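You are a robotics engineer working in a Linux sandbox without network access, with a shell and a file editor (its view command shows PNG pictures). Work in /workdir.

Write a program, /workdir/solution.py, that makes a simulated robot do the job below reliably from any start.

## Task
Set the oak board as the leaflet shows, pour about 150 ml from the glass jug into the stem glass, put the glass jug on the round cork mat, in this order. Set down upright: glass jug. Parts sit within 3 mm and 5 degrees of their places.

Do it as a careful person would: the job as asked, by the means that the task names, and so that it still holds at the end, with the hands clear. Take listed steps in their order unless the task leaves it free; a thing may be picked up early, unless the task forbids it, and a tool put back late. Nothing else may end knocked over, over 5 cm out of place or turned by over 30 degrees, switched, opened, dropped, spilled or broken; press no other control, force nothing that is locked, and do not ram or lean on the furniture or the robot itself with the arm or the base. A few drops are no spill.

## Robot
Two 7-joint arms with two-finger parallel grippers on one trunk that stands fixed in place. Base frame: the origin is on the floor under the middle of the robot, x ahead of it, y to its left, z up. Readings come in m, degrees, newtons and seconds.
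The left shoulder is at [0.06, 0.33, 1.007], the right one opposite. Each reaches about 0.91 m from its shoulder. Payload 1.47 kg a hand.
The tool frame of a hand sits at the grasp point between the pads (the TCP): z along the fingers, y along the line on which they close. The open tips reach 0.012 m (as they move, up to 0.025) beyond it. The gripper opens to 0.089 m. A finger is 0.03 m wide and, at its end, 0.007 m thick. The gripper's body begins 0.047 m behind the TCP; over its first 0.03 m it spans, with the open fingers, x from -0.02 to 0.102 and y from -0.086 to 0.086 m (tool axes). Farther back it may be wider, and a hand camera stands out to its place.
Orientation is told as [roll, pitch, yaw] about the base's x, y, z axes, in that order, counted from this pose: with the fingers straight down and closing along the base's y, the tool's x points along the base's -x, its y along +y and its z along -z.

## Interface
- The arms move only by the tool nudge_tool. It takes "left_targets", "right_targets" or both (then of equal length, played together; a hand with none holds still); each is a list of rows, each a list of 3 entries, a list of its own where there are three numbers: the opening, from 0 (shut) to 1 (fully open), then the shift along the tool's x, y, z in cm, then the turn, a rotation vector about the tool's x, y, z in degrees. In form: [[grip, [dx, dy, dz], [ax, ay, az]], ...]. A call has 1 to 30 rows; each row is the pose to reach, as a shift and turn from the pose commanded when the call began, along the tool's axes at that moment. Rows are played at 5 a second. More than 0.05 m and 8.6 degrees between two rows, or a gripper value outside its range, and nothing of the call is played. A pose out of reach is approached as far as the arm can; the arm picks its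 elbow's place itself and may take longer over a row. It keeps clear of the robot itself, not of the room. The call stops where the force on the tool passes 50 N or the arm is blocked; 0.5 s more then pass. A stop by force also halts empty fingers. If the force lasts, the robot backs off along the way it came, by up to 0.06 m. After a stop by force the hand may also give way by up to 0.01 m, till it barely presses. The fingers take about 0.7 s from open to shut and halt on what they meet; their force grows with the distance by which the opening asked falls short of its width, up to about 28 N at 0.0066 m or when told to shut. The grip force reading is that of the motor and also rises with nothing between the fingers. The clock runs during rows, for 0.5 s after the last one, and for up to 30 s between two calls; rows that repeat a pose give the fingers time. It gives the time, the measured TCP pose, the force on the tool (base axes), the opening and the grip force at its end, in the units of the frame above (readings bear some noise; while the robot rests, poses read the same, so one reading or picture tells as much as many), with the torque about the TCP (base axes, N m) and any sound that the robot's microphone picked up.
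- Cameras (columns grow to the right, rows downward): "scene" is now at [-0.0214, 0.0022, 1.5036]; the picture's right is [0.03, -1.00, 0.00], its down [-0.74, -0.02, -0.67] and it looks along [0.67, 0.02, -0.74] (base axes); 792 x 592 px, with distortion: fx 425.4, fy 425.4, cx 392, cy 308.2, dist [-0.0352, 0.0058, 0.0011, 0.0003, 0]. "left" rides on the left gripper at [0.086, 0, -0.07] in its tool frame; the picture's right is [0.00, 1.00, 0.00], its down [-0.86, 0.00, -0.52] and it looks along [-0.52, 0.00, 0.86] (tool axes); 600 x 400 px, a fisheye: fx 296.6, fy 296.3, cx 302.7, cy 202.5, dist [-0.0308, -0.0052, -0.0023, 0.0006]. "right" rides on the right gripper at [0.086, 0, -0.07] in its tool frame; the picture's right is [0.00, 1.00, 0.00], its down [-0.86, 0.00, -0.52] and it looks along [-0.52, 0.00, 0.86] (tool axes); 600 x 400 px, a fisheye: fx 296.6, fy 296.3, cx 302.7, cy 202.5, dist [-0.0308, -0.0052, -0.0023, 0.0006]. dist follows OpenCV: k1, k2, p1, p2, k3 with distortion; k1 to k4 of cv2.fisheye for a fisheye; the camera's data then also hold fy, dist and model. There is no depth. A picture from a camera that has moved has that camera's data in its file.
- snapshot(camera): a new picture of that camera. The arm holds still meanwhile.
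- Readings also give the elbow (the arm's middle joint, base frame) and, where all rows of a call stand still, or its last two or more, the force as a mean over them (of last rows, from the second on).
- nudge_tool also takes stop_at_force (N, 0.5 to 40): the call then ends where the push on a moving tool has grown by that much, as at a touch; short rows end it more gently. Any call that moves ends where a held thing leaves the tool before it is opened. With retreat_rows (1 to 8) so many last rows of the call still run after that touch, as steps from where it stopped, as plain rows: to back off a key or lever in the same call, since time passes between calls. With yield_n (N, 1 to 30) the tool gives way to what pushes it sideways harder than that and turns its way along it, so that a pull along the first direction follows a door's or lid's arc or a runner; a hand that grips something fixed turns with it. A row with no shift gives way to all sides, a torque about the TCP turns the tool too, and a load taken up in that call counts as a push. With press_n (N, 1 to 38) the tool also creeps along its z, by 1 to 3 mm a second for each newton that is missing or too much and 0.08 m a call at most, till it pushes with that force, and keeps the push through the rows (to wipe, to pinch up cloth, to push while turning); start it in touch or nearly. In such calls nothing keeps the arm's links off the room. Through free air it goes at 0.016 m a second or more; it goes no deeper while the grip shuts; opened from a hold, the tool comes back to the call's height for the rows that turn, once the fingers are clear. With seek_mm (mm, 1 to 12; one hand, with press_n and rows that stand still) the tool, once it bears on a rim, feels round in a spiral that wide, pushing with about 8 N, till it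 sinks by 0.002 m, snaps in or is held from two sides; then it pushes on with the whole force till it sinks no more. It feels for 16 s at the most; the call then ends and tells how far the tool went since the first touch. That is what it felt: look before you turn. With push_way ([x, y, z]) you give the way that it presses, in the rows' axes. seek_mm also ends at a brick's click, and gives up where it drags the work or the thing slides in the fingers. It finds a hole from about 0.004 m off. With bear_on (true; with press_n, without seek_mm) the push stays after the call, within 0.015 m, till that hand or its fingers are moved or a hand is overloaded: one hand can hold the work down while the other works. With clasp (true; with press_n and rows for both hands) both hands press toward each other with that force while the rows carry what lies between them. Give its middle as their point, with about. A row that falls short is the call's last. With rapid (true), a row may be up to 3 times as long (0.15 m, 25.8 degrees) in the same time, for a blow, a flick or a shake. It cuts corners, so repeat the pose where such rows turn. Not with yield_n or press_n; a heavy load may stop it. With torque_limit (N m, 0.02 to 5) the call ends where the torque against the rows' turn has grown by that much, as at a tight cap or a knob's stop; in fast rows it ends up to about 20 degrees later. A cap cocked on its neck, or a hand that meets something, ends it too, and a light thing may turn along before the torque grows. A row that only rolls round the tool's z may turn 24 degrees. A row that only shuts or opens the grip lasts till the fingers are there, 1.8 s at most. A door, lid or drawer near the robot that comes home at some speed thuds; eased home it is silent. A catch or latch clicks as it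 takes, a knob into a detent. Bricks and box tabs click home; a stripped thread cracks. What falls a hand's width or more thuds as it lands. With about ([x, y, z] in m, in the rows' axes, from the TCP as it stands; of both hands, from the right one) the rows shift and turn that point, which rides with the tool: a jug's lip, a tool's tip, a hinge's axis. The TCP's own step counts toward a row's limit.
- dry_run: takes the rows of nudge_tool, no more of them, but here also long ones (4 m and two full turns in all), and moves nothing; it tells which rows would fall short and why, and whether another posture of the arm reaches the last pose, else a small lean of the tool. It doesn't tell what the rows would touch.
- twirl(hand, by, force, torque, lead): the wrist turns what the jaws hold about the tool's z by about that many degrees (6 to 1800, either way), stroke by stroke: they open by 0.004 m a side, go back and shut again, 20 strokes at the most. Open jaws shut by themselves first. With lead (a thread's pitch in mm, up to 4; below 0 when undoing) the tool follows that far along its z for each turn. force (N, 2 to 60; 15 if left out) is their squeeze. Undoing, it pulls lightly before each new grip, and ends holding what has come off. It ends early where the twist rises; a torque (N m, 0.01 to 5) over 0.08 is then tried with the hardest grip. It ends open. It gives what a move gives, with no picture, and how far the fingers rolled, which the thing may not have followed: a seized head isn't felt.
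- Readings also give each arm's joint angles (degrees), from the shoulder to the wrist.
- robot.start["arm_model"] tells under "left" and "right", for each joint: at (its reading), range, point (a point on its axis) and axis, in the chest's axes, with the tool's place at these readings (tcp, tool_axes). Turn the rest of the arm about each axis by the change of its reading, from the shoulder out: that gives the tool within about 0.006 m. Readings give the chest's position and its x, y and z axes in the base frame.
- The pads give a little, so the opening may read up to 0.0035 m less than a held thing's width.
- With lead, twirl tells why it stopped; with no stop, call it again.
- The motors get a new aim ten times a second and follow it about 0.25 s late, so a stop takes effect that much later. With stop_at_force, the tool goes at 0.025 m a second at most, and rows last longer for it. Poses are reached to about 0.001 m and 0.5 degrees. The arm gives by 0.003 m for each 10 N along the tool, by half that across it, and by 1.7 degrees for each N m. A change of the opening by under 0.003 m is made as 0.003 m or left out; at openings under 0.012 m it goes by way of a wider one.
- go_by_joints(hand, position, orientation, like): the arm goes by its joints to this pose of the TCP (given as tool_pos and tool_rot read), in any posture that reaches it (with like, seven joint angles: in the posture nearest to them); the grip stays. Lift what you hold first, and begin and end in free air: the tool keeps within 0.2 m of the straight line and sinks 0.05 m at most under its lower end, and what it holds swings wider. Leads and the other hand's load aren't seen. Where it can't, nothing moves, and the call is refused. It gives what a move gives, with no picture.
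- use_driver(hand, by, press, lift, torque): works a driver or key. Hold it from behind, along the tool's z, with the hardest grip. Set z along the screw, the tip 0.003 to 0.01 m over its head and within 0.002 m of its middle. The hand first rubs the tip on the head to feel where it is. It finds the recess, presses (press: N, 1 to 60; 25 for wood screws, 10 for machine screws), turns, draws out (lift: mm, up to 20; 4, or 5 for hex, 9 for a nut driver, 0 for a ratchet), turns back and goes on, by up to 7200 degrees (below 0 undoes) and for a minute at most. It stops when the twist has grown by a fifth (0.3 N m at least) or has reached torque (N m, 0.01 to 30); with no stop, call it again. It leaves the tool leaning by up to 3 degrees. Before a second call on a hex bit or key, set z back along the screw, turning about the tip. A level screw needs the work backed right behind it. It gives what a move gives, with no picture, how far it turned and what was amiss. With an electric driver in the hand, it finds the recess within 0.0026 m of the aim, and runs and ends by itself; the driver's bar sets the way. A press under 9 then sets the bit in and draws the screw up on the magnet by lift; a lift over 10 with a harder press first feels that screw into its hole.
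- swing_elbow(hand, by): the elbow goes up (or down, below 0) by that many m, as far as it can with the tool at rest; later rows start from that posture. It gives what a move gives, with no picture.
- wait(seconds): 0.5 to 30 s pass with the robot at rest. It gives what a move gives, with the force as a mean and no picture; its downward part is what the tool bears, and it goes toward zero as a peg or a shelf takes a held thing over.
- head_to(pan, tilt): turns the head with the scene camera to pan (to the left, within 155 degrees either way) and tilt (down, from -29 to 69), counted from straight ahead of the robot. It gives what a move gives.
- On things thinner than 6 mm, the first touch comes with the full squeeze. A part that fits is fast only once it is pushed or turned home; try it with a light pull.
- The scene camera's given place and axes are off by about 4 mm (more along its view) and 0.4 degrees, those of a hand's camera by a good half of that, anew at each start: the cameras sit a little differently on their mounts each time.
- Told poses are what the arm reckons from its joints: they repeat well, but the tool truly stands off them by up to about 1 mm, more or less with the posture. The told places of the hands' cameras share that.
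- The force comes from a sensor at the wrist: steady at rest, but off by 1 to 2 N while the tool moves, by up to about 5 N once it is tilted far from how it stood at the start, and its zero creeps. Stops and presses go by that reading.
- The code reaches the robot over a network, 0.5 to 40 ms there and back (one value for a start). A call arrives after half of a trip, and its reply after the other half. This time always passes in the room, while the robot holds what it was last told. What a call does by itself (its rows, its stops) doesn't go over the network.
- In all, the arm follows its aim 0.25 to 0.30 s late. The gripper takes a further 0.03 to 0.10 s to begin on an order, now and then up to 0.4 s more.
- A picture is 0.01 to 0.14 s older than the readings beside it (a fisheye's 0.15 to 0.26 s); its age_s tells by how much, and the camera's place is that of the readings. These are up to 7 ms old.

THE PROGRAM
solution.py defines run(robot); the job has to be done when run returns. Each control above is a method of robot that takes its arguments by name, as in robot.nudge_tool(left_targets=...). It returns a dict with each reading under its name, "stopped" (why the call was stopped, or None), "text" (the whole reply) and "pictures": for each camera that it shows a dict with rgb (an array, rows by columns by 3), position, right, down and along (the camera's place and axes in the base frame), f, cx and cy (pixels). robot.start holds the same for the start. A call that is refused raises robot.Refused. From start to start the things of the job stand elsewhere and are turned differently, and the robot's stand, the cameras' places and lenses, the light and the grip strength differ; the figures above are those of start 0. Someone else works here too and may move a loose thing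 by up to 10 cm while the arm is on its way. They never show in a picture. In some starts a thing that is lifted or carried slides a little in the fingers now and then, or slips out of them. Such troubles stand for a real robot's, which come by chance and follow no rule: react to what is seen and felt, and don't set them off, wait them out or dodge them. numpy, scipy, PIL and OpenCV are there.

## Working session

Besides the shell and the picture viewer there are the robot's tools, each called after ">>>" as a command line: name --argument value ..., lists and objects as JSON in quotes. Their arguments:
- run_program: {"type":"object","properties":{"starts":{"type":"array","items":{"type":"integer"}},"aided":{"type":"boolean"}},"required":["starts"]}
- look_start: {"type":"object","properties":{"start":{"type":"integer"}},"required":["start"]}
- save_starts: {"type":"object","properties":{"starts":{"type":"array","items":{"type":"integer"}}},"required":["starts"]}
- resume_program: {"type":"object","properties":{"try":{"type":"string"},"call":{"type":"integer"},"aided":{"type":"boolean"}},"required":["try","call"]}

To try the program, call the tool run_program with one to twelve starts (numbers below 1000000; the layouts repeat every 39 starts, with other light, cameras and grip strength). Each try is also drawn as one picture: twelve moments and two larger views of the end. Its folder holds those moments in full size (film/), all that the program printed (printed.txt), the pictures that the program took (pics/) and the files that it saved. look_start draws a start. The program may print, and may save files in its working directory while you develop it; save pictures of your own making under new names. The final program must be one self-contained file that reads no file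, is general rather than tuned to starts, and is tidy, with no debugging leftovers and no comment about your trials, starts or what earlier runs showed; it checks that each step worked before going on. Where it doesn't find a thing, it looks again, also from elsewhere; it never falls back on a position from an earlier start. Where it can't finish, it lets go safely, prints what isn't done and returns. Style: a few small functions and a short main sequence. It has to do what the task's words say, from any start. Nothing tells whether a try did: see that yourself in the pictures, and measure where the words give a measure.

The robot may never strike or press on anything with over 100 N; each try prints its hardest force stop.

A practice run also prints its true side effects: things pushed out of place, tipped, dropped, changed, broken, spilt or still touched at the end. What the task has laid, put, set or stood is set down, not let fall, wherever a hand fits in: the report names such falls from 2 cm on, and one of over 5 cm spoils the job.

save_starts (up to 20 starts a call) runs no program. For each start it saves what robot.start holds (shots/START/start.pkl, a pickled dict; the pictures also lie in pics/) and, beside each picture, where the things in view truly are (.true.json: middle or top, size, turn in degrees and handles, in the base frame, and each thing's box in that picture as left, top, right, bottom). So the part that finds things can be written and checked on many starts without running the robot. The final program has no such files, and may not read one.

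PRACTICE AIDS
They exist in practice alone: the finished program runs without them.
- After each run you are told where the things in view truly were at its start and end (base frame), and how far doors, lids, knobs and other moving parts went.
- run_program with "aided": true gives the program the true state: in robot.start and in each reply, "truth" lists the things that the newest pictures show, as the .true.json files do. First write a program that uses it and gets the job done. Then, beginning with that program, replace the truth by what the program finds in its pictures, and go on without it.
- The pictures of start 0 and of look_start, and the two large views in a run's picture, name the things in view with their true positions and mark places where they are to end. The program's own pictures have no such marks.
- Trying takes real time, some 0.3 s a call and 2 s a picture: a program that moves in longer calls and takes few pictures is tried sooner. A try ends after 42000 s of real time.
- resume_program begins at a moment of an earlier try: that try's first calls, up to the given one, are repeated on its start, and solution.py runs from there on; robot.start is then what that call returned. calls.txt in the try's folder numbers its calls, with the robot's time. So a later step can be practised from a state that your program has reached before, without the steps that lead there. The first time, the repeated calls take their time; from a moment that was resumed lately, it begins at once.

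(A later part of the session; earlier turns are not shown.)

>>> run_program --starts '[3,32,15,22]' --aided true

```text
start 3: the program ran to its end; ended at 184 s after 119 calls; force stops 0; side effects: none; picture: runs/032_start3/film.png
truly, at the start (base frame, m): oak board middle [0.61, 0.017, 0.752], turned -86.0 degrees; stem glass middle [0.487, 0.282, 0.833], turned -169.0 degrees; jar of sesame seeds middle [0.415, -0.408, 0.79], turned 178.0 degrees; jar of hemp seeds middle [0.581, -0.207, 0.79], turned 61.0 degrees; jar of chia seeds middle [0.473, -0.49, 0.76], turned -4.0 degrees; covered dish of goji berries middle [0.604, -0.304, 0.77], turned 23.0 degrees; garnish strawberry middle [0.485, -0.288, 0.761], turned -129.0 degrees; wooden seed scoop middle [0.422, -0.27, 0.762], turned 81.0 degrees; red paper straw middle [0.515, 0.452, 0.759], turned -79.0 degrees; green paper straw middle [0.523, 0.412, 0.759], turned -79.0 degrees; glass jug middle [0.619, 0.308, 0.808], turned -79.0 degrees; round cork mat top [0.431, 0.0, 0.748], turned -97.0 degrees
truly, at the end (base frame, m): oak board middle [0.61, 0.017, 0.752], turned -86.0 degrees; stem glass middle [0.487, 0.282, 0.833], turned -169.0 degrees; jar of sesame seeds middle [0.415, -0.408, 0.79], turned 178.0 degrees; jar of hemp seeds middle [0.581, -0.207, 0.79], turned 61.0 degrees; jar of chia seeds middle [0.473, -0.49, 0.76], turned -4.0 degrees; covered dish of goji berries middle [0.604, -0.304, 0.77], turned 23.0 degrees; garnish strawberry middle [0.484, -0.288, 0.761], turned -129.0 degrees; wooden seed scoop middle [0.421, -0.27, 0.762], turned 19.0 degrees; red paper straw middle [0.515, 0.452, 0.759], turned -79.0 degrees; green paper straw middle [0.523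, 0.412, 0.759], turned -79.0 degrees; glass jug middle [0.619, 0.308, 0.808], turned -79.0 degrees; round cork mat top [0.431, 0.0, 0.748], turned -97.0 degrees; dark grey board middle [0.508, -0.31, 0.749], turned -97.0 degrees; round cork mat middle [0.431, 0.0, 0.744], turned -97.0 degrees; dark grey board middle [0.535, 0.353, 0.749], turned -169.0 degrees; serving leaflet middle [0.849, -0.071, 0.873], turned -87.0 degrees
CRASH SystemError()

start 32: the program ran to its end; ended at 177 s after 120 calls; force stops 0; side effects: none; picture: runs/032_start32/film.png
truly, at the start (base frame, m): oak board middle [0.631, -0.079, 0.752], turned 91.0 degrees; stem glass middle [0.581, 0.314, 0.833], turned -4.0 degrees; jar of sesame seeds middle [0.619, -0.46, 0.79], turned 19.0 degrees; jar of hemp seeds middle [0.575, -0.306, 0.79], turned -105.0 degrees; jar of chia seeds middle [0.398, -0.484, 0.79], turned 102.0 degrees; covered dish of goji berries middle [0.527, -0.403, 0.77], turned -151.0 degrees; garnish strawberry middle [0.508, -0.521, 0.761], turned 14.0 degrees; wooden seed scoop middle [0.448, -0.374, 0.762], turned 81.0 degrees; red paper straw middle [0.509, 0.158, 0.759], turned 86.0 degrees; green paper straw middle [0.512, 0.198, 0.759], turned 86.0 degrees; glass jug middle [0.447, 0.324, 0.808], turned 86.0 degrees; round cork mat top [0.434, -0.095, 0.748], turned -102.0 degrees
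truly, at the end (base frame, m): oak board middle [0.631, -0.079, 0.752], turned 91.0 degrees; stem glass middle [0.581, 0.314, 0.833], turned -4.0 degrees; jar of sesame seeds middle [0.619, -0.46, 0.79], turned 19.0 degrees; jar of hemp seeds middle [0.575, -0.306, 0.79], turned -105.0 degrees; jar of chia seeds middle [0.399, -0.484, 0.79], turned 102.0 degrees; covered dish of goji berries middle [0.527, -0.403, 0.77], turned -151.0 degrees; garnish strawberry middle [0.508, -0.521, 0.761], turned 14.0 degrees; wooden seed scoop middle [0.447, -0.374, 0.762], turned 19.0 degrees; red paper straw middle [0.509, 0.158, 0.759], turned 86.0 degrees; green paper straw middle [0.512, 0.198, 0.759], turned 86.0 degrees; glass jug middle [0.447, 0.324, 0.808], turned 86.0 degrees; round cork mat top [0.434, -0.095, 0.748], turned -102.0 degrees; dark grey board middle [0.533, -0.415, 0.749], turned -98.0 degrees; dark grey board middle [0.516, 0.259, 0.749], turned -4.0 degrees; round cork mat middle [0.434, -0.095, 0.744], turned -102.0 degrees
CRASH SystemError()

start 15: the program ran to its end; ended at 199 s after 132 calls; force stops 0; side effects: none; picture: runs/032_start15/film.png
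truly, at the start (base frame, m): oak board middle [0.569, 0.011, 0.752], turned -87.0 degrees; stem glass middle [0.469, 0.448, 0.833], turned 53.0 degrees; jar of sesame seeds middle [0.525, -0.335, 0.79], turned 147.0 degrees; jar of hemp seeds middle [0.535, -0.263, 0.79], turned -73.0 degrees; jar of chia seeds middle [0.393, -0.388, 0.79], turned 32.0 degrees; covered dish of goji berries middle [0.447, -0.275, 0.77], turned -115.0 degrees; garnish strawberry middle [0.409, -0.179, 0.761], turned 92.0 degrees; wooden seed scoop middle [0.375, -0.268, 0.762], turned 90.0 degrees; red paper straw middle [0.561, 0.303, 0.759], turned 143.0 degrees; green paper straw middle [0.529, 0.327, 0.759], turned 143.0 degrees; glass jug middle [0.388, 0.341, 0.808], turned 143.0 degrees; round cork mat top [0.388, 0.014, 0.748], turned -75.0 degrees
truly, at the end (base frame, m): oak board middle [0.569, 0.011, 0.752], turned -87.0 degrees; stem glass middle [0.469, 0.448, 0.833], turned 53.0 degrees; jar of sesame seeds middle [0.525, -0.335, 0.79], turned 147.0 degrees; jar of hemp seeds middle [0.535, -0.263, 0.79], turned -73.0 degrees; jar of chia seeds middle [0.393, -0.388, 0.79], turned 32.0 degrees; covered dish of goji berries middle [0.447, -0.275, 0.77], turned -115.0 degrees; garnish strawberry middle [0.408, -0.179, 0.761], turned 92.0 degrees; wooden seed scoop middle [0.374, -0.268, 0.762], turned 28.0 degrees; red paper straw middle [0.561, 0.303, 0.759], turned 143.0 degrees; green paper straw middle [0.529, 0.327, 0.759], turned 143.0 degrees; glass jug middle [0.388, 0.341, 0.808], turned 143.0 degrees; round cork mat top [0.388, 0.014, 0.748], turned -75.0 degrees; dark grey board middle [0.465, -0.294, 0.749], turned -88.0 degrees; round cork mat middle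 [0.388, 0.014, 0.744], turned -75.0 degrees; dark grey board middle [0.48, 0.364, 0.749], turned 53.0 degrees; serving leaflet middle [0.779, -0.003, 0.873], turned -90.0 degrees
CRASH SystemError()

start 22: the program ran to its end; ended at 258 s after 183 calls; force stops 0; side effects: serve berry broken; picture: runs/032_start22/film.png
truly, at the start (base frame, m): oak board middle [0.644, 0.099, 0.752], turned -89.0 degrees; stem glass middle [0.694, 0.412, 0.833], turned -79.0 degrees; jar of sesame seeds middle [0.398, -0.066, 0.76], turned 177.0 degrees; jar of hemp seeds middle [0.614, -0.188, 0.79], turned -155.0 degrees; jar of chia seeds middle [0.507, -0.307, 0.79], turned -13.0 degrees; covered dish of goji berries middle [0.586, -0.384, 0.767], turned -9.0 degrees; garnish strawberry middle [0.453, -0.319, 0.761], turned -94.0 degrees; wooden seed scoop middle [0.43, -0.221, 0.762], turned 89.0 degrees; red paper straw middle [0.525, 0.439, 0.759], turned 11.0 degrees; green paper straw middle [0.564, 0.447, 0.759], turned 11.0 degrees; glass jug middle [0.668, 0.544, 0.808], turned 11.0 degrees; round cork mat top [0.445, 0.12, 0.748], turned -111.0 degrees
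truly, at the end (base frame, m): oak board middle [0.644, 0.099, 0.752], turned -89.0 degrees; stem glass middle [0.694, 0.412, 0.833], turned -79.0 degrees; jar of sesame seeds middle [0.398, -0.066, 0.76], turned 177.0 degrees; jar of hemp seeds middle [0.614, -0.188, 0.79], turned -155.0 degrees; jar of chia seeds middle [0.507, -0.307, 0.79], turned -13.0 degrees; covered dish of goji berries middle [0.586, -0.384, 0.767], turned -9.0 degrees; garnish strawberry middle [0.453, -0.318, 0.761], turned -95.0 degrees; wooden seed scoop middle [0.429, -0.221, 0.762], turned 27.0 degrees; red paper straw middle [0.525, 0.439, 0.759], turned 11.0 degrees; green paper straw middle [0.564, 0.447, 0.759], turned 11.0 degrees; glass jug middle [0.668, 0.544, 0.808], turned 11.0 degrees; round cork mat top [0.445, 0.12, 0.748], turned -111.0 degrees; dark grey board middle [0.52, -0.25, 0.749], turned -90.0 degrees; dark grey board middle [0.624, 0.459, 0.749], turned -79.0 degrees; round cork mat middle [0.445, 0.12, 0.744], turned -111.0 degrees
CRASH SystemError()
```

```bash
cd /workdir && for s in 3 32 15 22; do echo == $s; grep "SQ" runs/032_start$s/log.txt | cut -d' ' -f4-; done
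```

```text
== 3
30.0 29.6/0.1>29.6/0.2 29.6/0.0>29.6/0.1 29.6/0.1>29.6/0.0 29.6/0.1>29.6/0.1 29.6/0.0>29.6/0.0
29.5 29.6/0.0>29.6/0.1 29.6/0.0>29.6/0.0 29.6/0.1>29.6/0.0 29.6/0.0>29.6/0.0 29.6/0.1>29.6/0.0
29.0 28.8/0.2>28.8/0.1 28.8/0.1>28.8/0.0 28.8/0.0>28.8/0.1 28.8/0.1>28.8/0.0 28.8/0.0>28.8/0.1
28.5 28.8/0.1>28.8/0.0 28.8/0.0>28.8/0.0 28.8/0.0>28.8/0.0 28.8/0.0>28.8/0.0 28.8/0.1>28.8/0.0
28.0 28.0/0.2>28.0/0.2 28.0/0.4>28.0/0.1 28.0/0.0>28.0/0.2 28.0/0.1>28.0/0.1 28.0/0.1>28.0/0.2
== 32
30.0 30.0/0.2>30.0/0.0 30.0/0.0>30.0/0.1 30.0/0.0>30.0/0.0 30.0/0.1>30.0/0.0 30.0/0.2>30.0/0.0
29.5 30.0/0.0>30.0/0.1 30.0/0.0>30.0/0.0 30.0/0.0>30.0/0.0 30.0/0.1>30.0/0.0 30.0/0.1>30.0/0.1
29.0 28.9/0.0>28.9/0.0 28.9/0.2>28.9/0.1 28.9/0.1>28.9/0.1 28.9/0.0>28.9/0.1 28.9/0.1>28.9/0.0
28.5 28.9/0.1>28.9/0.1 28.9/0.0>28.9/0.0 28.9/0.1>28.9/0.1 28.9/0.1>28.9/0.0 28.9/0.0>28.9/0.1
28.0 28.3/0.9>28.3/1.1 28.3/0.7>28.3/1.3 28.9/0.3>28.9/0.8 27.9/1.2>27.9/1.2 28.3/0.9>28.3/0.7
== 15
30.0 30.0/0.1>30.0/0.0 30.0/0.1>30.0/0.0 30.0/0.1>30.0/0.0 30.0/0.2>30.0/0.1 30.0/0.0>30.0/0.1
29.5 30.0/0.1>30.0/0.1 30.0/0.1>30.0/0.0 30.0/0.1>30.0/0.1 30.0/0.1>30.0/0.1 30.0/0.0>30.0/0.0
29.0 28.8/0.3>28.8/0.3 28.8/0.2>28.8/0.0 28.8/0.0>28.8/0.0 28.8/0.0>28.8/0.0 28.8/0.1>28.8/0.1
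28.5 28.8/0.1>28.8/0.0 28.8/0.1>28.8/0.0 28.8/0.0>28.8/0.0 28.8/0.0>28.8/0.1 28.8/0.1>28.8/0.2
28.0 28.4/0.7>28.4/1.2 28.8/0.2>28.8/0.9 28.4/1.7>28.4/1.8 28.4/0.7>28.4/1.2 28.8/0.6>28.8/0.9
27.5 28.0/2.3>28.0/2.2 27.2/0.0>27.2/0.0 27.2/0.0>27.2/0.0 27.2/0.0>27.2/0.1 27.2/0.0>27.2/0.1
== 22
30.0 30.0/0.0>30.0/0.1 30.0/0.1>30.0/0.0 30.0/0.1>30.0/0.1 30.0/0.0>30.0/0.1 30.0/0.1>30.0/0.1
29.5 30.0/0.0>30.0/0.0 30.0/0.0>30.0/0.2 30.0/0.1>30.0/0.1 30.0/0.1>30.0/0.0 30.0/0.0>30.0/0.1
29.0 28.8/0.1>28.8/0.1 28.8/0.0>28.8/0.1 28.8/0.0>28.8/0.1 28.8/0.0>28.8/0.0 28.8/0.1>28.8/0.0
28.5 28.8/0.0>28.8/0.0 28.8/0.0>28.8/0.1 28.8/0.1>28.8/0.0 28.8/0.0>28.8/0.1 28.8/0.1>28.8/0.0
28.0 27.9/0.4>27.9/0.4 27.9/0.2>27.9/0.5 27.9/0.1>27.9/0.0 27.9/0.0>27.9/0.0 27.9/0.0>27.9/0.0
27.5 27.6/0.4>27.6/1.1 27.6/0.3>27.6/1.2 27.9/0.5>27.9/0.4 27.9/0.1>27.9/0.8 27.6/1.5>27.6/1.1
27.0 27.6/0.5>27.6/0.4 27.3/1.1>27.3/1.1 27.6/0.5>27.6/0.1 27.3/1.5>27.3/1.3 27.6/0.6>27.6/0.3
26.5 27.3/1.0>27.3/1.4 27.3/1.8>27.3/2.1 26.7/0.1>26.7/0.0 26.7/0.0>26.7/0.1 26.7/0.0>26.7/0.0
26.0 25.5/0.0>25.5/0.1 25.5/0.1>25.5/0.1 25.5/0.0>25.5/0.1 25.5/0.0>25.5/0.0 25.5/0.2>25.5/0.0
```

```bash
cd /workdir && ls && wc -l src/*.py
```

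```text
__pycache__
base0.py
build.sh
cal1.py
cal2.py
cal3.py
cal4.py
cam.py
collect.py
collect2.py
det.py
dev1.py
devlog.py
e1.py
ed.py
exp1.py
exp2.py
exp3.py
exp4.py
exp5.py
fake.py
handle_test.py
kin.py
lg.sh
lib.py
meas.py
meas2.py
mont.py
o.py
only.py
ortho.py
pics
q.py
runs
shots
show.py
sol_exp2.py
solution.py
src
src_bak1
src_bak2
start0
t.py
t2.py
v
  117 src/10_geometry.py
  126 src/20_vision.py
  111 src/22_shapes.py
  102 src/30_arm.py
  181 src/35_motion.py
  261 src/38_things.py
  167 src/40_table.py
  119 src/50_plan.py
  202 src/60_job.py
 1386 total
```

```bash
cd /workdir && cat src/0*.py src/10_geometry.py src/20_vision.py
```

```text
"""Set the smoothie board as its leaflet shows, pour 150 ml, put the jug on the cork mat.

Lengths are in metres. A pose is a 4 x 4 matrix in the base frame; most helpers take stacks of them.
"""
from collections import namedtuple
from copy import deepcopy
from functools import partial
from itertools import product

import cv2
import numpy as np
from numpy.linalg import inv, norm
from scipy.optimize import least_squares
from scipy.spatial import cKDTree
from scipy.spatial.transform import Rotation


class Trouble(Exception):
    """A step did not work; the message tells what was seen or felt."""


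# ---------------------------------------------------------------- geometry

def pose(rotvec=(0, 0, 0), place=(0, 0, 0)):
    rotvec, place = np.broadcast_arrays(np.asarray(rotvec, float), np.asarray(place, float))
    out = np.zeros(place.shape[:-1] + (4, 4))
    out[..., :3, :3] = Rotation.from_rotvec(rotvec.reshape(-1, 3).copy()).as_matrix().reshape(place.shape + (3,))
    out[..., :3, 3], out[..., 3, 3] = place, 1
    return out


def shift(x=0.0, y=0.0, z=0.0):
    return pose(place=np.stack(np.broadcast_arrays(x, y, z), -1))


def turn(axis, degrees):
    return pose(np.radians(degrees)[..., None] * np.eye(3)["xyz".index(axis)])


def rotvec_of(poses):
    return Rotation.from_matrix(poses[..., :3, :3].reshape(-1, 3, 3)).as_rotvec().reshape(poses.shape[:-2] + (3,))


def carry(poses, points):
    """Points given in the frames of poses, told in the outer frame."""
    return points @ np.swapaxes(poses[..., :3, :3], -1, -2) + poses[..., None, :3, 3]


def unit(v):
    return v / (norm(v, axis=-1, keepdims=True) + 1e-12)


def grid(*ranges):
    return [g.ravel() for g in np.meshgrid(*ranges, indexing="ij")]


def apart(a, b):
    """Distance and angle (degrees) between poses."""
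    return norm(a[..., :3, 3] - b[..., :3, 3], axis=-1), np.degrees(norm(rotvec_of(inv(a) @ b), axis=-1))


def tilt_of(poses):
    return np.degrees(np.arccos(np.clip(poses[..., 2, 2], -1, 1)))


def upright(placed):
    """The pose, set straight by the least turn."""
    return pose(np.radians(tilt_of(placed)) * unit(np.cross(placed[:3, 2], (0, 0, 1))), placed[:3, 3]) @ pose(rotvec_of(placed))


def steps(corners, length=0.02, angle=6.0):
    """Poses along straight legs through the corners, without the first corner."""
    out = []
    for a, b in zip(corners, corners[1:]):
        far, wide = apart(a, b)
        count = int(max(np.max(far) / length, np.max(wide) / angle)) + 1
        twist, way = rotvec_of(inv(a) @ b), b[..., :3, 3] - a[..., :3, 3]
        out += [pose(place=way * t) @ a @ pose(twist * t) for t in np.arange(1, count + 1) / count]
    return np.array(out)


def hand_turn(heading, pitch, flip=0):
    """Fingers toward the heading and pitched down; the camera is on top, or below with flip 180."""
    return turn("z", heading) @ turn("y", np.add(pitch, 90)) @ turn("z", np.add(flip, 180))


Solid = namedtuple("Solid", "pose half")


def distance(solid, points):
    """Signed distance to a box (three half sizes), a cylinder (radius, half height) or a ball (radius)."""
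    local = (points - solid.pose[:3, 3]) @ solid.pose[:3, :3]
    folded = 4 - len(solid.half)
    local = np.concatenate([norm(local[..., :folded], axis=-1, keepdims=True), local[..., folded:]], -1)
    out = np.abs(local) - solid.half
    return norm(np.maximum(out, 0), axis=-1) + np.minimum(out.max(-1), 0)


def clearance(solids, balls, enough=0.05):
    """Least gap between the solids and each set of balls (x, y, z, radius), counted up to enough."""
    flat = balls.reshape(-1, 4)
    gap = np.full(len(flat), enough)
    for solid in solids:
        offset = flat[:, :3] - solid.pose[:3, 3]
        near = np.einsum("ij,ij->i", offset, offset) < (norm(solid.half) + flat[:, 3] + enough) ** 2
        gap[near] = np.minimum(gap[near], distance(solid, flat[near, :3]) - flat[near, 3])
    return gap.reshape(balls.shape[:-1]).min(-1)


def as_solids(balls):
    return [Solid(pose(place=ball[:3]), ball[3:]) for ball in balls.reshape(-1, 4)]


def carry_balls(poses, balls):
    centres = carry(poses, balls[:, :3])
    return np.concatenate([centres, np.broadcast_to(balls[:, 3:], centres.shape[:-1] + (1,))], -1)


# ---------------------------------------------------------------- seeing

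NARROW, WIDE = (5, 3, 2, 1.2, 1.2), (10, 7, 5, 3, 2, 1.2, 1.2)  # pixels searched round an outline, round by round


class View:
    """A picture with its camera, and a mask of where it is free of the robot's own parts."""

    def __init__(self, picture):
        axes = np.column_stack([picture["right"], picture["down"], picture["along"]])
        self.pose = pose(Rotation.from_matrix(axes).as_rotvec(), picture["position"])
        self.focal, self.centre = np.array([picture["f"], picture["fy"]]), np.array([picture["cx"], picture["cy"]])
        self.bend, self.fisheye = picture["dist"], picture["model"] == "fisheye"
        self.rgb = cv2.GaussianBlur(picture["rgb"].astype(np.float32), (0, 0), 0.6)
        self.soft = np.log(cv2.GaussianBlur(self.rgb, (0, 0), 1.2) + 20)
        self.free = cv2.erode(np.float32(cv2.blur(self.rgb, (5, 5)).max(-1) > 6), np.ones((9, 9)))
        self.free[-32:] = 0

    def pixels(self, local):
        """Pixels of points given in the camera's frame."""
        x, y, z = np.moveaxis(local, -1, 0)
        k = self.bend
        if self.fisheye:
            radius = np.hypot(x, y) + 1e-12
            angle = np.minimum(np.arctan2(radius, z), 1.5)
            scale = angle * np.polyval([k[3], k[2], k[1], k[0], 1], angle ** 2) / radius
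            return np.stack([x * scale, y * scale], -1) * self.focal + self.centre
        x, y = x / np.maximum(z, 0.02), y / np.maximum(z, 0.02)
        square = x * x + y * y
        scale = np.polyval([k[4], k[1], k[0], 1], square) + 2 * k[2] * y + 2 * k[3] * x
        return np.stack([x * scale + k[3] * square, y * scale + k[2] * square], -1) * self.focal + self.centre

    def project(self, points):
        return self.pixels((points - self.pose[:3, 3]) @ self.pose[:3, :3])

    def hide(self, balls):
        """Mask the hull of the balls."""
        around = unit(np.column_stack(grid(*[(-1, 0, 1)] * 3)))
        local = carry(inv(self.pose), (balls[:, None, :3] + (balls[:, None, 3:] + 0.001) * around).reshape(-1, 3))
        if local[:, 2].min() > 0.02 and (self.fisheye or unit(local)[:, 2].min() > 0.4):
            cv2.fillConvexPoly(self.free, cv2.convexHull(np.int32(self.pixels(local))), 0)


def sample(image, pixels):
    flat = pixels.reshape(-1, 2).astype(np.float32)
    padded = np.resize(flat, (len(flat) // 1024 + 1, 1024, 2))
    values = cv2.remap(image, padded, None, cv2.INTER_LINEAR).reshape((-1,) + image.shape[2:])
    return values[:len(flat)].reshape(pixels.shape[:-1] + image.shape[2:])


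def edge_strength(view, pixels, normals, contrasts, offsets):
    """How strong an edge of the expected contrast (zero: any) is at offsets along each normal."""
    along = normals[..., ::-1] * (1, -1)
    spots = pixels[..., None, :] + offsets[:, None] * normals[..., None, :]
    inner, outer = (sum(sample(view.rgb, spots + (side * normals + t * along)[..., None, :]) for t in (-1.2, 0, 1.2))
                    for side in (-0.8, 0.8))
    step = 2 * (inner - outer) / (inner + outer + 120)
    signed = np.maximum(0, np.sum(step * unit(contrasts)[..., None, :], -1))
    sharp = np.where(contrasts.any(-1)[..., None], signed, norm(step, axis=-1))
    return sharp * (inner + outer + 120).mean(-1) / (inner + outer + 120).mean((-1, -2))[..., None]


def trace(view, shape, placed):
    """A shape's outline, placed in the camera's frame: points, pixels, outward normals and contrasts."""
    points, tangents, contrasts = shape.outline(inv(placed)[:3, 3])
    pixels = view.pixels(carry(placed, points))
    normals = unit(view.pixels(carry(placed, points + 1e-4 * tangents)) - pixels)[:, ::-1] * (-1, 1)
    seen = sample(view.free, pixels) > 0.99
    return points[seen], pixels[seen], normals[seen], contrasts[seen]


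def align(sights, place, spread, spans=NARROW):
    """Fit parameters so that shapes lie on the edges in their views.

    sights are pairs of a view and a shape, place(x, view, shape) gives a shape's pose in the camera's
    frame, spread tells how far each parameter may be off. Gives x and the share of outline that was found.
    """
    spread = np.asarray(spread, float)
    x, share = np.zeros(len(spread)), 0.0
    for span in spans:
        offsets = np.arange(-2 * span, 2 * span + 0.01, 0.1 if span < 2 else 0.5)
        rows, misses, weights = [], [], []
        for view, shape in sights:
            points, pixels, normals, contrasts = trace(view, shape, place(x * spread, view, shape))
            strength = edge_strength(view, pixels, normals, contrasts, offsets)
            peak = (strength >= np.roll(strength, 1, 1)) & (strength > np.roll(strength, -1, 1))
            peak[:, [0, -1]] = False
            worth = peak * strength ** 2 / (strength ** 2 + shape.faint ** 2)
            best = np.argmax(worth * strength ** 0.5 * np.exp(-0.5 * (offsets / span) ** 2), 1)
            moved = np.array([place((x + 0.01 * e) * spread, view, shape) for e in np.eye(len(x))])
            rows.append(100 * np.sum((view.pixels(carry(moved, points)) - pixels) * normals, -1).T)
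            misses.append(offsets[best])
            weights.append(worth[np.arange(len(best)), best])
        rows, misses, weights = map(np.concatenate, (rows, misses, weights))
        step = np.zeros(len(x))
        for slack in (span, span / 2, span / 3, span / 3):
            trust = weights / (1 + ((misses - rows @ step) / slack) ** 2) ** 2
            step = np.linalg.solve(rows.T * trust @ rows + np.eye(len(x)), rows.T * trust @ misses - x)
        x = x + step
        share = np.sum(weights * (np.abs(misses - rows @ step) < 0.9)) / (len(weights) + 5)
    return x * spread, share


def nudge_of(x):
    """The small motion with shift x[:3] and turn x[3:] (degrees)."""
    return pose(np.radians(x[..., 3:6]), x[..., :3])


def likeness(shape, views, poses, count=None):
    """For each pose, how well the colours inside the shape stand out from those beside it (at most 1)."""
    inside, outside, contrasts = (part[:count] for part in shape.probes)
    total, seen = 0.0, 0.5
    for view in views:
        faced = shape.facing(poses, view.pose[:3, 3])
        a, b = (view.project(carry(faced, points)) for points in (inside, outside))
        free = sample(view.free, a) * sample(view.free, b) > 0.99
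        step = np.sum((sample(view.soft, a) - sample(view.soft, b)) * contrasts, -1)
        total, seen = total + np.mean(free * np.clip(step, -1, 1), -1), seen + free.mean(-1)
    return total / seen


def sharpness(shape, views, placed):
    """How much edge lies right under the outline of a shape."""
    strength = np.concatenate([edge_strength(view, *trace(view, shape, inv(view.pose) @ placed)[1:], np.zeros(1)) for view in views])
    return np.sum(strength / (strength + shape.faint)) / (len(strength) + 5)cat: 'src/0*.py': No such file or directory
```

```bash
cd /workdir && cat src/22_shapes.py src/30_arm.py
```

```text
# ---------------------------------------------------------------- shapes
# A contrast weighs the step in log red, green and blue from beside a thing to inside it; a clear step makes 1.

ANY, DARKER, PALER, GREYER, PINKER = (0, 0, 0), (-0.9, -0.9, -0.9), (0, 0.5, 3), (-3, 0, 2), (1.4, -2.8, 1.4)
REDDER, GREENER, WARMER, GLASSY = np.array([2.2, -2.2, 0]), (-3.5, 3.5, 0), (7, 0, -7), (-10, 0, 14)


def circle(radius, z=0.0, centre=(0, 0)):
    """Points and tangents of a level circle, counter-clockwise as seen from above."""
    a = np.linspace(0, 2 * np.pi, int(1500 * radius) + 8, endpoint=False)
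    return (np.column_stack([centre[0] + radius * np.cos(a), centre[1] + radius * np.sin(a), z + 0 * a]),
            np.column_stack([-np.sin(a), np.cos(a), 0 * a]))


def line(a, b, count=8):
    t = (np.arange(count)[:, None] + 0.5) / count
    return a + t * np.subtract(b, a), np.tile(unit(np.subtract(b, a)), (count, 1))


def polyline(corners, step):
    return [np.vstack(part) for part in zip(*(line(a, b, int(norm(b - a) / step)) for a, b in zip(corners, corners[1:])))]


def oblong(frame, width, depth):
    corners = np.array([(-1, 1, 0), (-1, -1, 0), (1, -1, 0), (1, 1, 0), (-1, 1, 0)]) * (width / 2, depth / 2, 0)
    return polyline(carry(frame, corners), (width + depth) / 48)


def mixed(parts, count):
    """So many rows of the parts, in an order that is well spread from the first row on."""
    rows = np.int32((0.3 + 0.618 * np.arange(count)) % 1 * len(parts[0]))
    return [part[rows] for part in parts]


class Drawing:
    """A shape whose outline is the same from everywhere: strokes of (points, tangents, contrast)."""

    def __init__(self, strokes, faint=0.08):
        self.faint = faint
        self.parts = [np.concatenate([np.broadcast_to(s[i], s[0].shape) for s in strokes]) for i in range(3)]
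        points, tangents, contrasts = mixed(self.parts, 80)
        beside = 0.007 * unit(np.cross(tangents, (0, 0, 1)))
        self.probes = points - beside, points + beside, contrasts

    def facing(self, poses, eye):
        return poses

    def outline(self, eye):
        return self.parts


OPEN, LINE, CAP, RIM = range(4)


class Lathe:
    """A shape turned about z, from bands of (profile as (z, radius) in mm, contrast, lower end, upper end).
    An end is OPEN (not seen), a LINE on the near side, a solid CAP, or a glass RIM that is seen all round."""

    def __init__(self, bands, faint=0.08, step=0.002):
        self.faint, sides, rings = faint, [], []
        for profile, contrast, *ends in bands:
            z, radius = np.transpose(profile) / 1000
            for i, way, end in zip((0, -1), (-1, 1), ends):
                points, tangents = circle(radius[i], z[i])
                rings.append(np.column_stack([points, tangents, np.tile([way, end, *contrast], (len(points), 1))]))
            run = np.r_[0, np.cumsum(np.hypot(np.diff(z), np.diff(radius)))]
            at = np.arange(0.001, run[-1], step) + [[0], [-0.001], [0.001]]
            z, radius = np.interp(at, run, z), np.interp(at, run, radius)
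            slope = (radius[2] - radius[1]) / (z[2] - z[1])
            sides.append(np.column_stack([z[0], radius[0], slope, np.tile(contrast, (len(slope), 1))]))
        self.sides, self.rings = np.vstack(sides), np.vstack(rings)
        rows = np.repeat(mixed([self.sides[self.sides[:, 3:].any(1)]], 34)[0], 2, 0)
        z, radius, a = rows[:, 0], rows[:, 1], np.radians(np.resize([70, -70, 25, -25], len(rows)))
        inner, outer = 0.92 * radius - 0.002, np.sign(a) * (radius + 0.007)
        self.probes = np.column_stack([inner * np.cos(a), inner * np.sin(a), z]), np.column_stack([0 * z, outer, z]), rows[:, 3:]

    def facing(self, poses, eye):
        """The poses, spun so that their x points toward the eye."""
        toward = np.einsum("...ij,...i->...j", poses[..., :3, :2], eye - poses[..., :3, 3])
        return poses @ turn("z", np.degrees(np.arctan2(toward[..., 1], toward[..., 0])))

    def outline(self, eye):
        z, radius, slope = self.sides[:, :3].T
        cosine = (radius + slope * (eye[2] - z)) / (np.hypot(*eye[:2]) + 1e-9)
        shown = np.abs(cosine) < 1
        strokes = []
        for side in (1, -1):
            a = np.arctan2(eye[1], eye[0]) + side * np.arccos(cosine[shown])
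            points = np.column_stack([radius[shown] * np.cos(a), radius[shown] * np.sin(a), z[shown]])
            outward = np.column_stack([np.cos(a), np.sin(a), -slope[shown]])
            strokes.append((points, unit(np.cross(eye - points, outward)), self.sides[shown, 3:]))
        points, tangents, (way, end) = self.rings[:, :3], self.rings[:, 3:6], self.rings[:, 6:8].T
        sight = unit(eye - points)
        near, bare = np.sum(sight[:, :2] * unit(points[:, :2]), 1), (end == CAP) & (way * sight[:, 2] > 0)
        contrasts = self.rings[:, 8:] * np.where((end == RIM) | bare & (near > 0), 0, -way * np.sign(near))[:, None]
        shown = (end == RIM) | bare | (end != OPEN) & (near > 0.1)
        strokes.append((points[shown], tangents[shown], contrasts[shown]))
        return [np.concatenate(part) for part in zip(*strokes)]


class Lump(Lathe):
    """A convex turned shape of one colour: only its silhouette shows."""

    def outline(self, eye):
        sight = unit(eye - (0, 0, self.sides[:, 0].mean()))
        outward = unit(circle(0.04)[0]) @ np.linalg.svd(sight[None])[2][[1, 2, 0]]
        z, radius = self.sides[np.argmax(self.sides[:, :2] @ [outward[:, 2], norm(outward[:, :2], axis=1)], 0), :2].T
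        points = np.column_stack([radius[:, None] * unit(outward[:, :2]), z])
        return points, np.cross(sight, outward), np.tile(self.sides[0, 3:], (len(z), 1))

# ---------------------------------------------------------------- the arms

FULL_OPENING = 0.089
ROOM = 0.025
LENS = shift(0.086, 0, -0.07) @ turn("y", -31.13) @ turn("z", 90)
EASY_JOINTS = np.radians([[-70, 110], [-60, 95], [-50, 50], [25, 160], [-130, 130], [-80, 165], [0, 0]])
TRUNK = [Solid(shift(-0.1, 0, 1.1), (0.09, 0.5)), Solid(shift(-0.04, 0, 1.5), (0.1, 0.08)),
         Solid(shift(0.06, 0.33, 0.9), (0.085, 0.18)), Solid(shift(0.06, -0.33, 0.9), (0.085, 0.18))]


def tip_reach(opening):
    """How far the fingertips stand beyond the TCP; they swing on links 55 mm long."""
    return np.sqrt(0.055 ** 2 - (opening / 2 - 0.009) ** 2) - 0.03


def hand_balls(opening):
    """Balls that fill the fingers, their links, the body, the camera and the flange, in the tool frame."""
    y, z = opening / 2, tip_reach(opening)
    half = [(x, y + r, z - back, r) for back, r in ((0.003, 0.0035), (0.014, 0.0055), (0.025, 0.006), (0.036, 0.006))
            for x in (r - 0.016, 0, 0.016 - r)]
    half += [(0, y + 0.016, z - 0.052, 0.017), (0, 0.8 * y + 0.037, z - 0.072, 0.017), (0, y / 2 + 0.045, -0.08, 0.016),
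             (0, 0.028, -0.069, 0.026), (0, 0.025, -0.1, 0.032)]
    middle = [(0, 0, -0.069, 0.026), (0.09, 0, -0.086, 0.026), (0.055, 0, -0.105, 0.016), (-0.04, 0, -0.098, 0.028),
              (0, 0, -0.14, 0.05), (0, 0, -0.2, 0.05), (0, 0, -0.25, 0.055)]
    return np.vstack([half, np.multiply(half, (1, -1, 1, 1)), middle])


class Chain:
    """Kinematics of one arm, for stacks of joint angles (radians)."""

    def __init__(self, start, side):
        model = start["arm_model"][side]
        self.chest = pose(Rotation.from_matrix(np.transpose(start["chest axes"])).as_rotvec(), start["chest position"])
        self.zero, self.limits = np.radians(model["at"]), np.radians(model["range"])
        self.points, self.axes = np.array(model["point"]), unit(np.array(model["axis"]))
        self.tool = pose(Rotation.from_matrix(np.transpose(model["tool_axes"])).as_rotvec(), model["tcp"])
        self.samples = np.random.default_rng(0).uniform(*EASY_JOINTS.T, (40000, 7))
        self.index = cKDTree(self.key(self.forward(self.samples)[0]))

    @staticmethod
    def key(tools):
        return np.concatenate([tools[..., :3, 3] - 0.25 * tools[..., :3, 2], 0.2 * tools[..., :3, 2]], -1)

    def forward(self, q):
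        """The tool's pose, and each joint's point and axis."""
        rot, origin = np.broadcast_to(self.chest[:3, :3], q.shape[:-1] + (3, 3)), self.chest[:3, 3]
        points, axes = [], []
        for j, (point, axis) in enumerate(zip(self.points, self.axes)):
            points.append(rot @ point + origin)
            axes.append(rot @ axis)
            angle, cross = (q[..., j] - self.zero[j])[..., None, None], np.cross(np.eye(3), axis)
            rot = rot @ (np.eye(3) + np.sin(angle) * cross + (1 - np.cos(angle)) * (cross @ cross))
            origin = points[-1] - rot @ point
        frame = pose(place=origin)
        frame[..., :3, :3] = rot
        return frame @ self.tool, np.stack(points, -2), np.stack(axes, -2)

    def solve(self, q, goals, rounds=2):
        """The least change of q that reaches the goals, as the controller picks it, and whether it does."""
        for left in range(rounds, -1, -1):
            tools, points, axes = self.forward(q)
            miss = np.concatenate([goals[..., :3, 3] - tools[..., :3, 3], 0.3 * rotvec_of(goals @ inv(tools))], -1)
            if not left:
                return q, norm(miss, axis=-1) < 0.001
            rows = np.concatenate([np.cross(axes, tools[..., None, :3, 3] - points), 0.3 * axes], -1)
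            step = (rows @ np.linalg.solve(np.swapaxes(rows, -1, -2) @ rows + 2e-5 * np.eye(6), miss[..., None]))[..., 0]
            q = q + step / np.maximum(1, np.abs(step).max(-1, keepdims=True) / 0.5)

    def postures(self, goals, count=10):
        """Several postures for each goal, and which of them reach it."""
        q = self.samples[self.index.query(self.key(goals), count)[1]]
        tools, _, axes = self.forward(q)
        goals = goals[..., None, :, :]
        q[..., 6] = np.sum(rotvec_of(goals @ inv(tools)) * axes[..., 6, :], -1)
        q, reached = self.solve(q, goals, 7)
        return (q + np.pi) % (2 * np.pi) - np.pi, reached

    def follow(self, q, path):
        """The postures along a path of tool poses, and whether all of it is reached without a lurch."""
        trail, good = [q], True
        for goal in path:
            q, reached = self.solve(q, goal)
            good = good & reached & (np.abs(q - trail[-1]).max(-1) < 0.35)
            trail.append(q)
        return np.array(trail), good

    def strain(self, q):
        """How awkward a posture is: near a joint's end, stretched, or with the elbow swung far over."""
        room = np.degrees(np.minimum(q - self.limits[:, 0], self.limits[:, 1] - q).min(-1))
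        room = np.minimum(room, np.degrees(q[..., 3]) - 24)
        return np.where(room < 4, np.inf, (np.maximum(0, 25 - room) / 18) ** 2 + 0.2 * q[..., 2] ** 2 + 0.05 * q[..., 4] ** 2)

    def balls(self, q):
        """Balls that fill the upper arm (the first two), the forearm and the wrist."""
        _, points, axes = self.forward(q)
        shoulder, elbow, wrist = points[..., 1, :], points[..., 3, :], points[..., 5, :]
        bend = wrist + axes[..., 4, :] * 0.7 * np.sum((elbow - wrist) * axes[..., 4, :], -1, keepdims=True)
        centres = [(shoulder + points[..., 2, :]) / 2, elbow, bend, (2 * bend + wrist) / 3, (bend + 2 * wrist) / 3, wrist]
        radii = np.broadcast_to([[0.09], [0.095], [0.07], [0.06], [0.075], [0.075]], q.shape[:-1] + (6, 1))
        return np.concatenate([np.stack(centres, -2), radii], -1)
```

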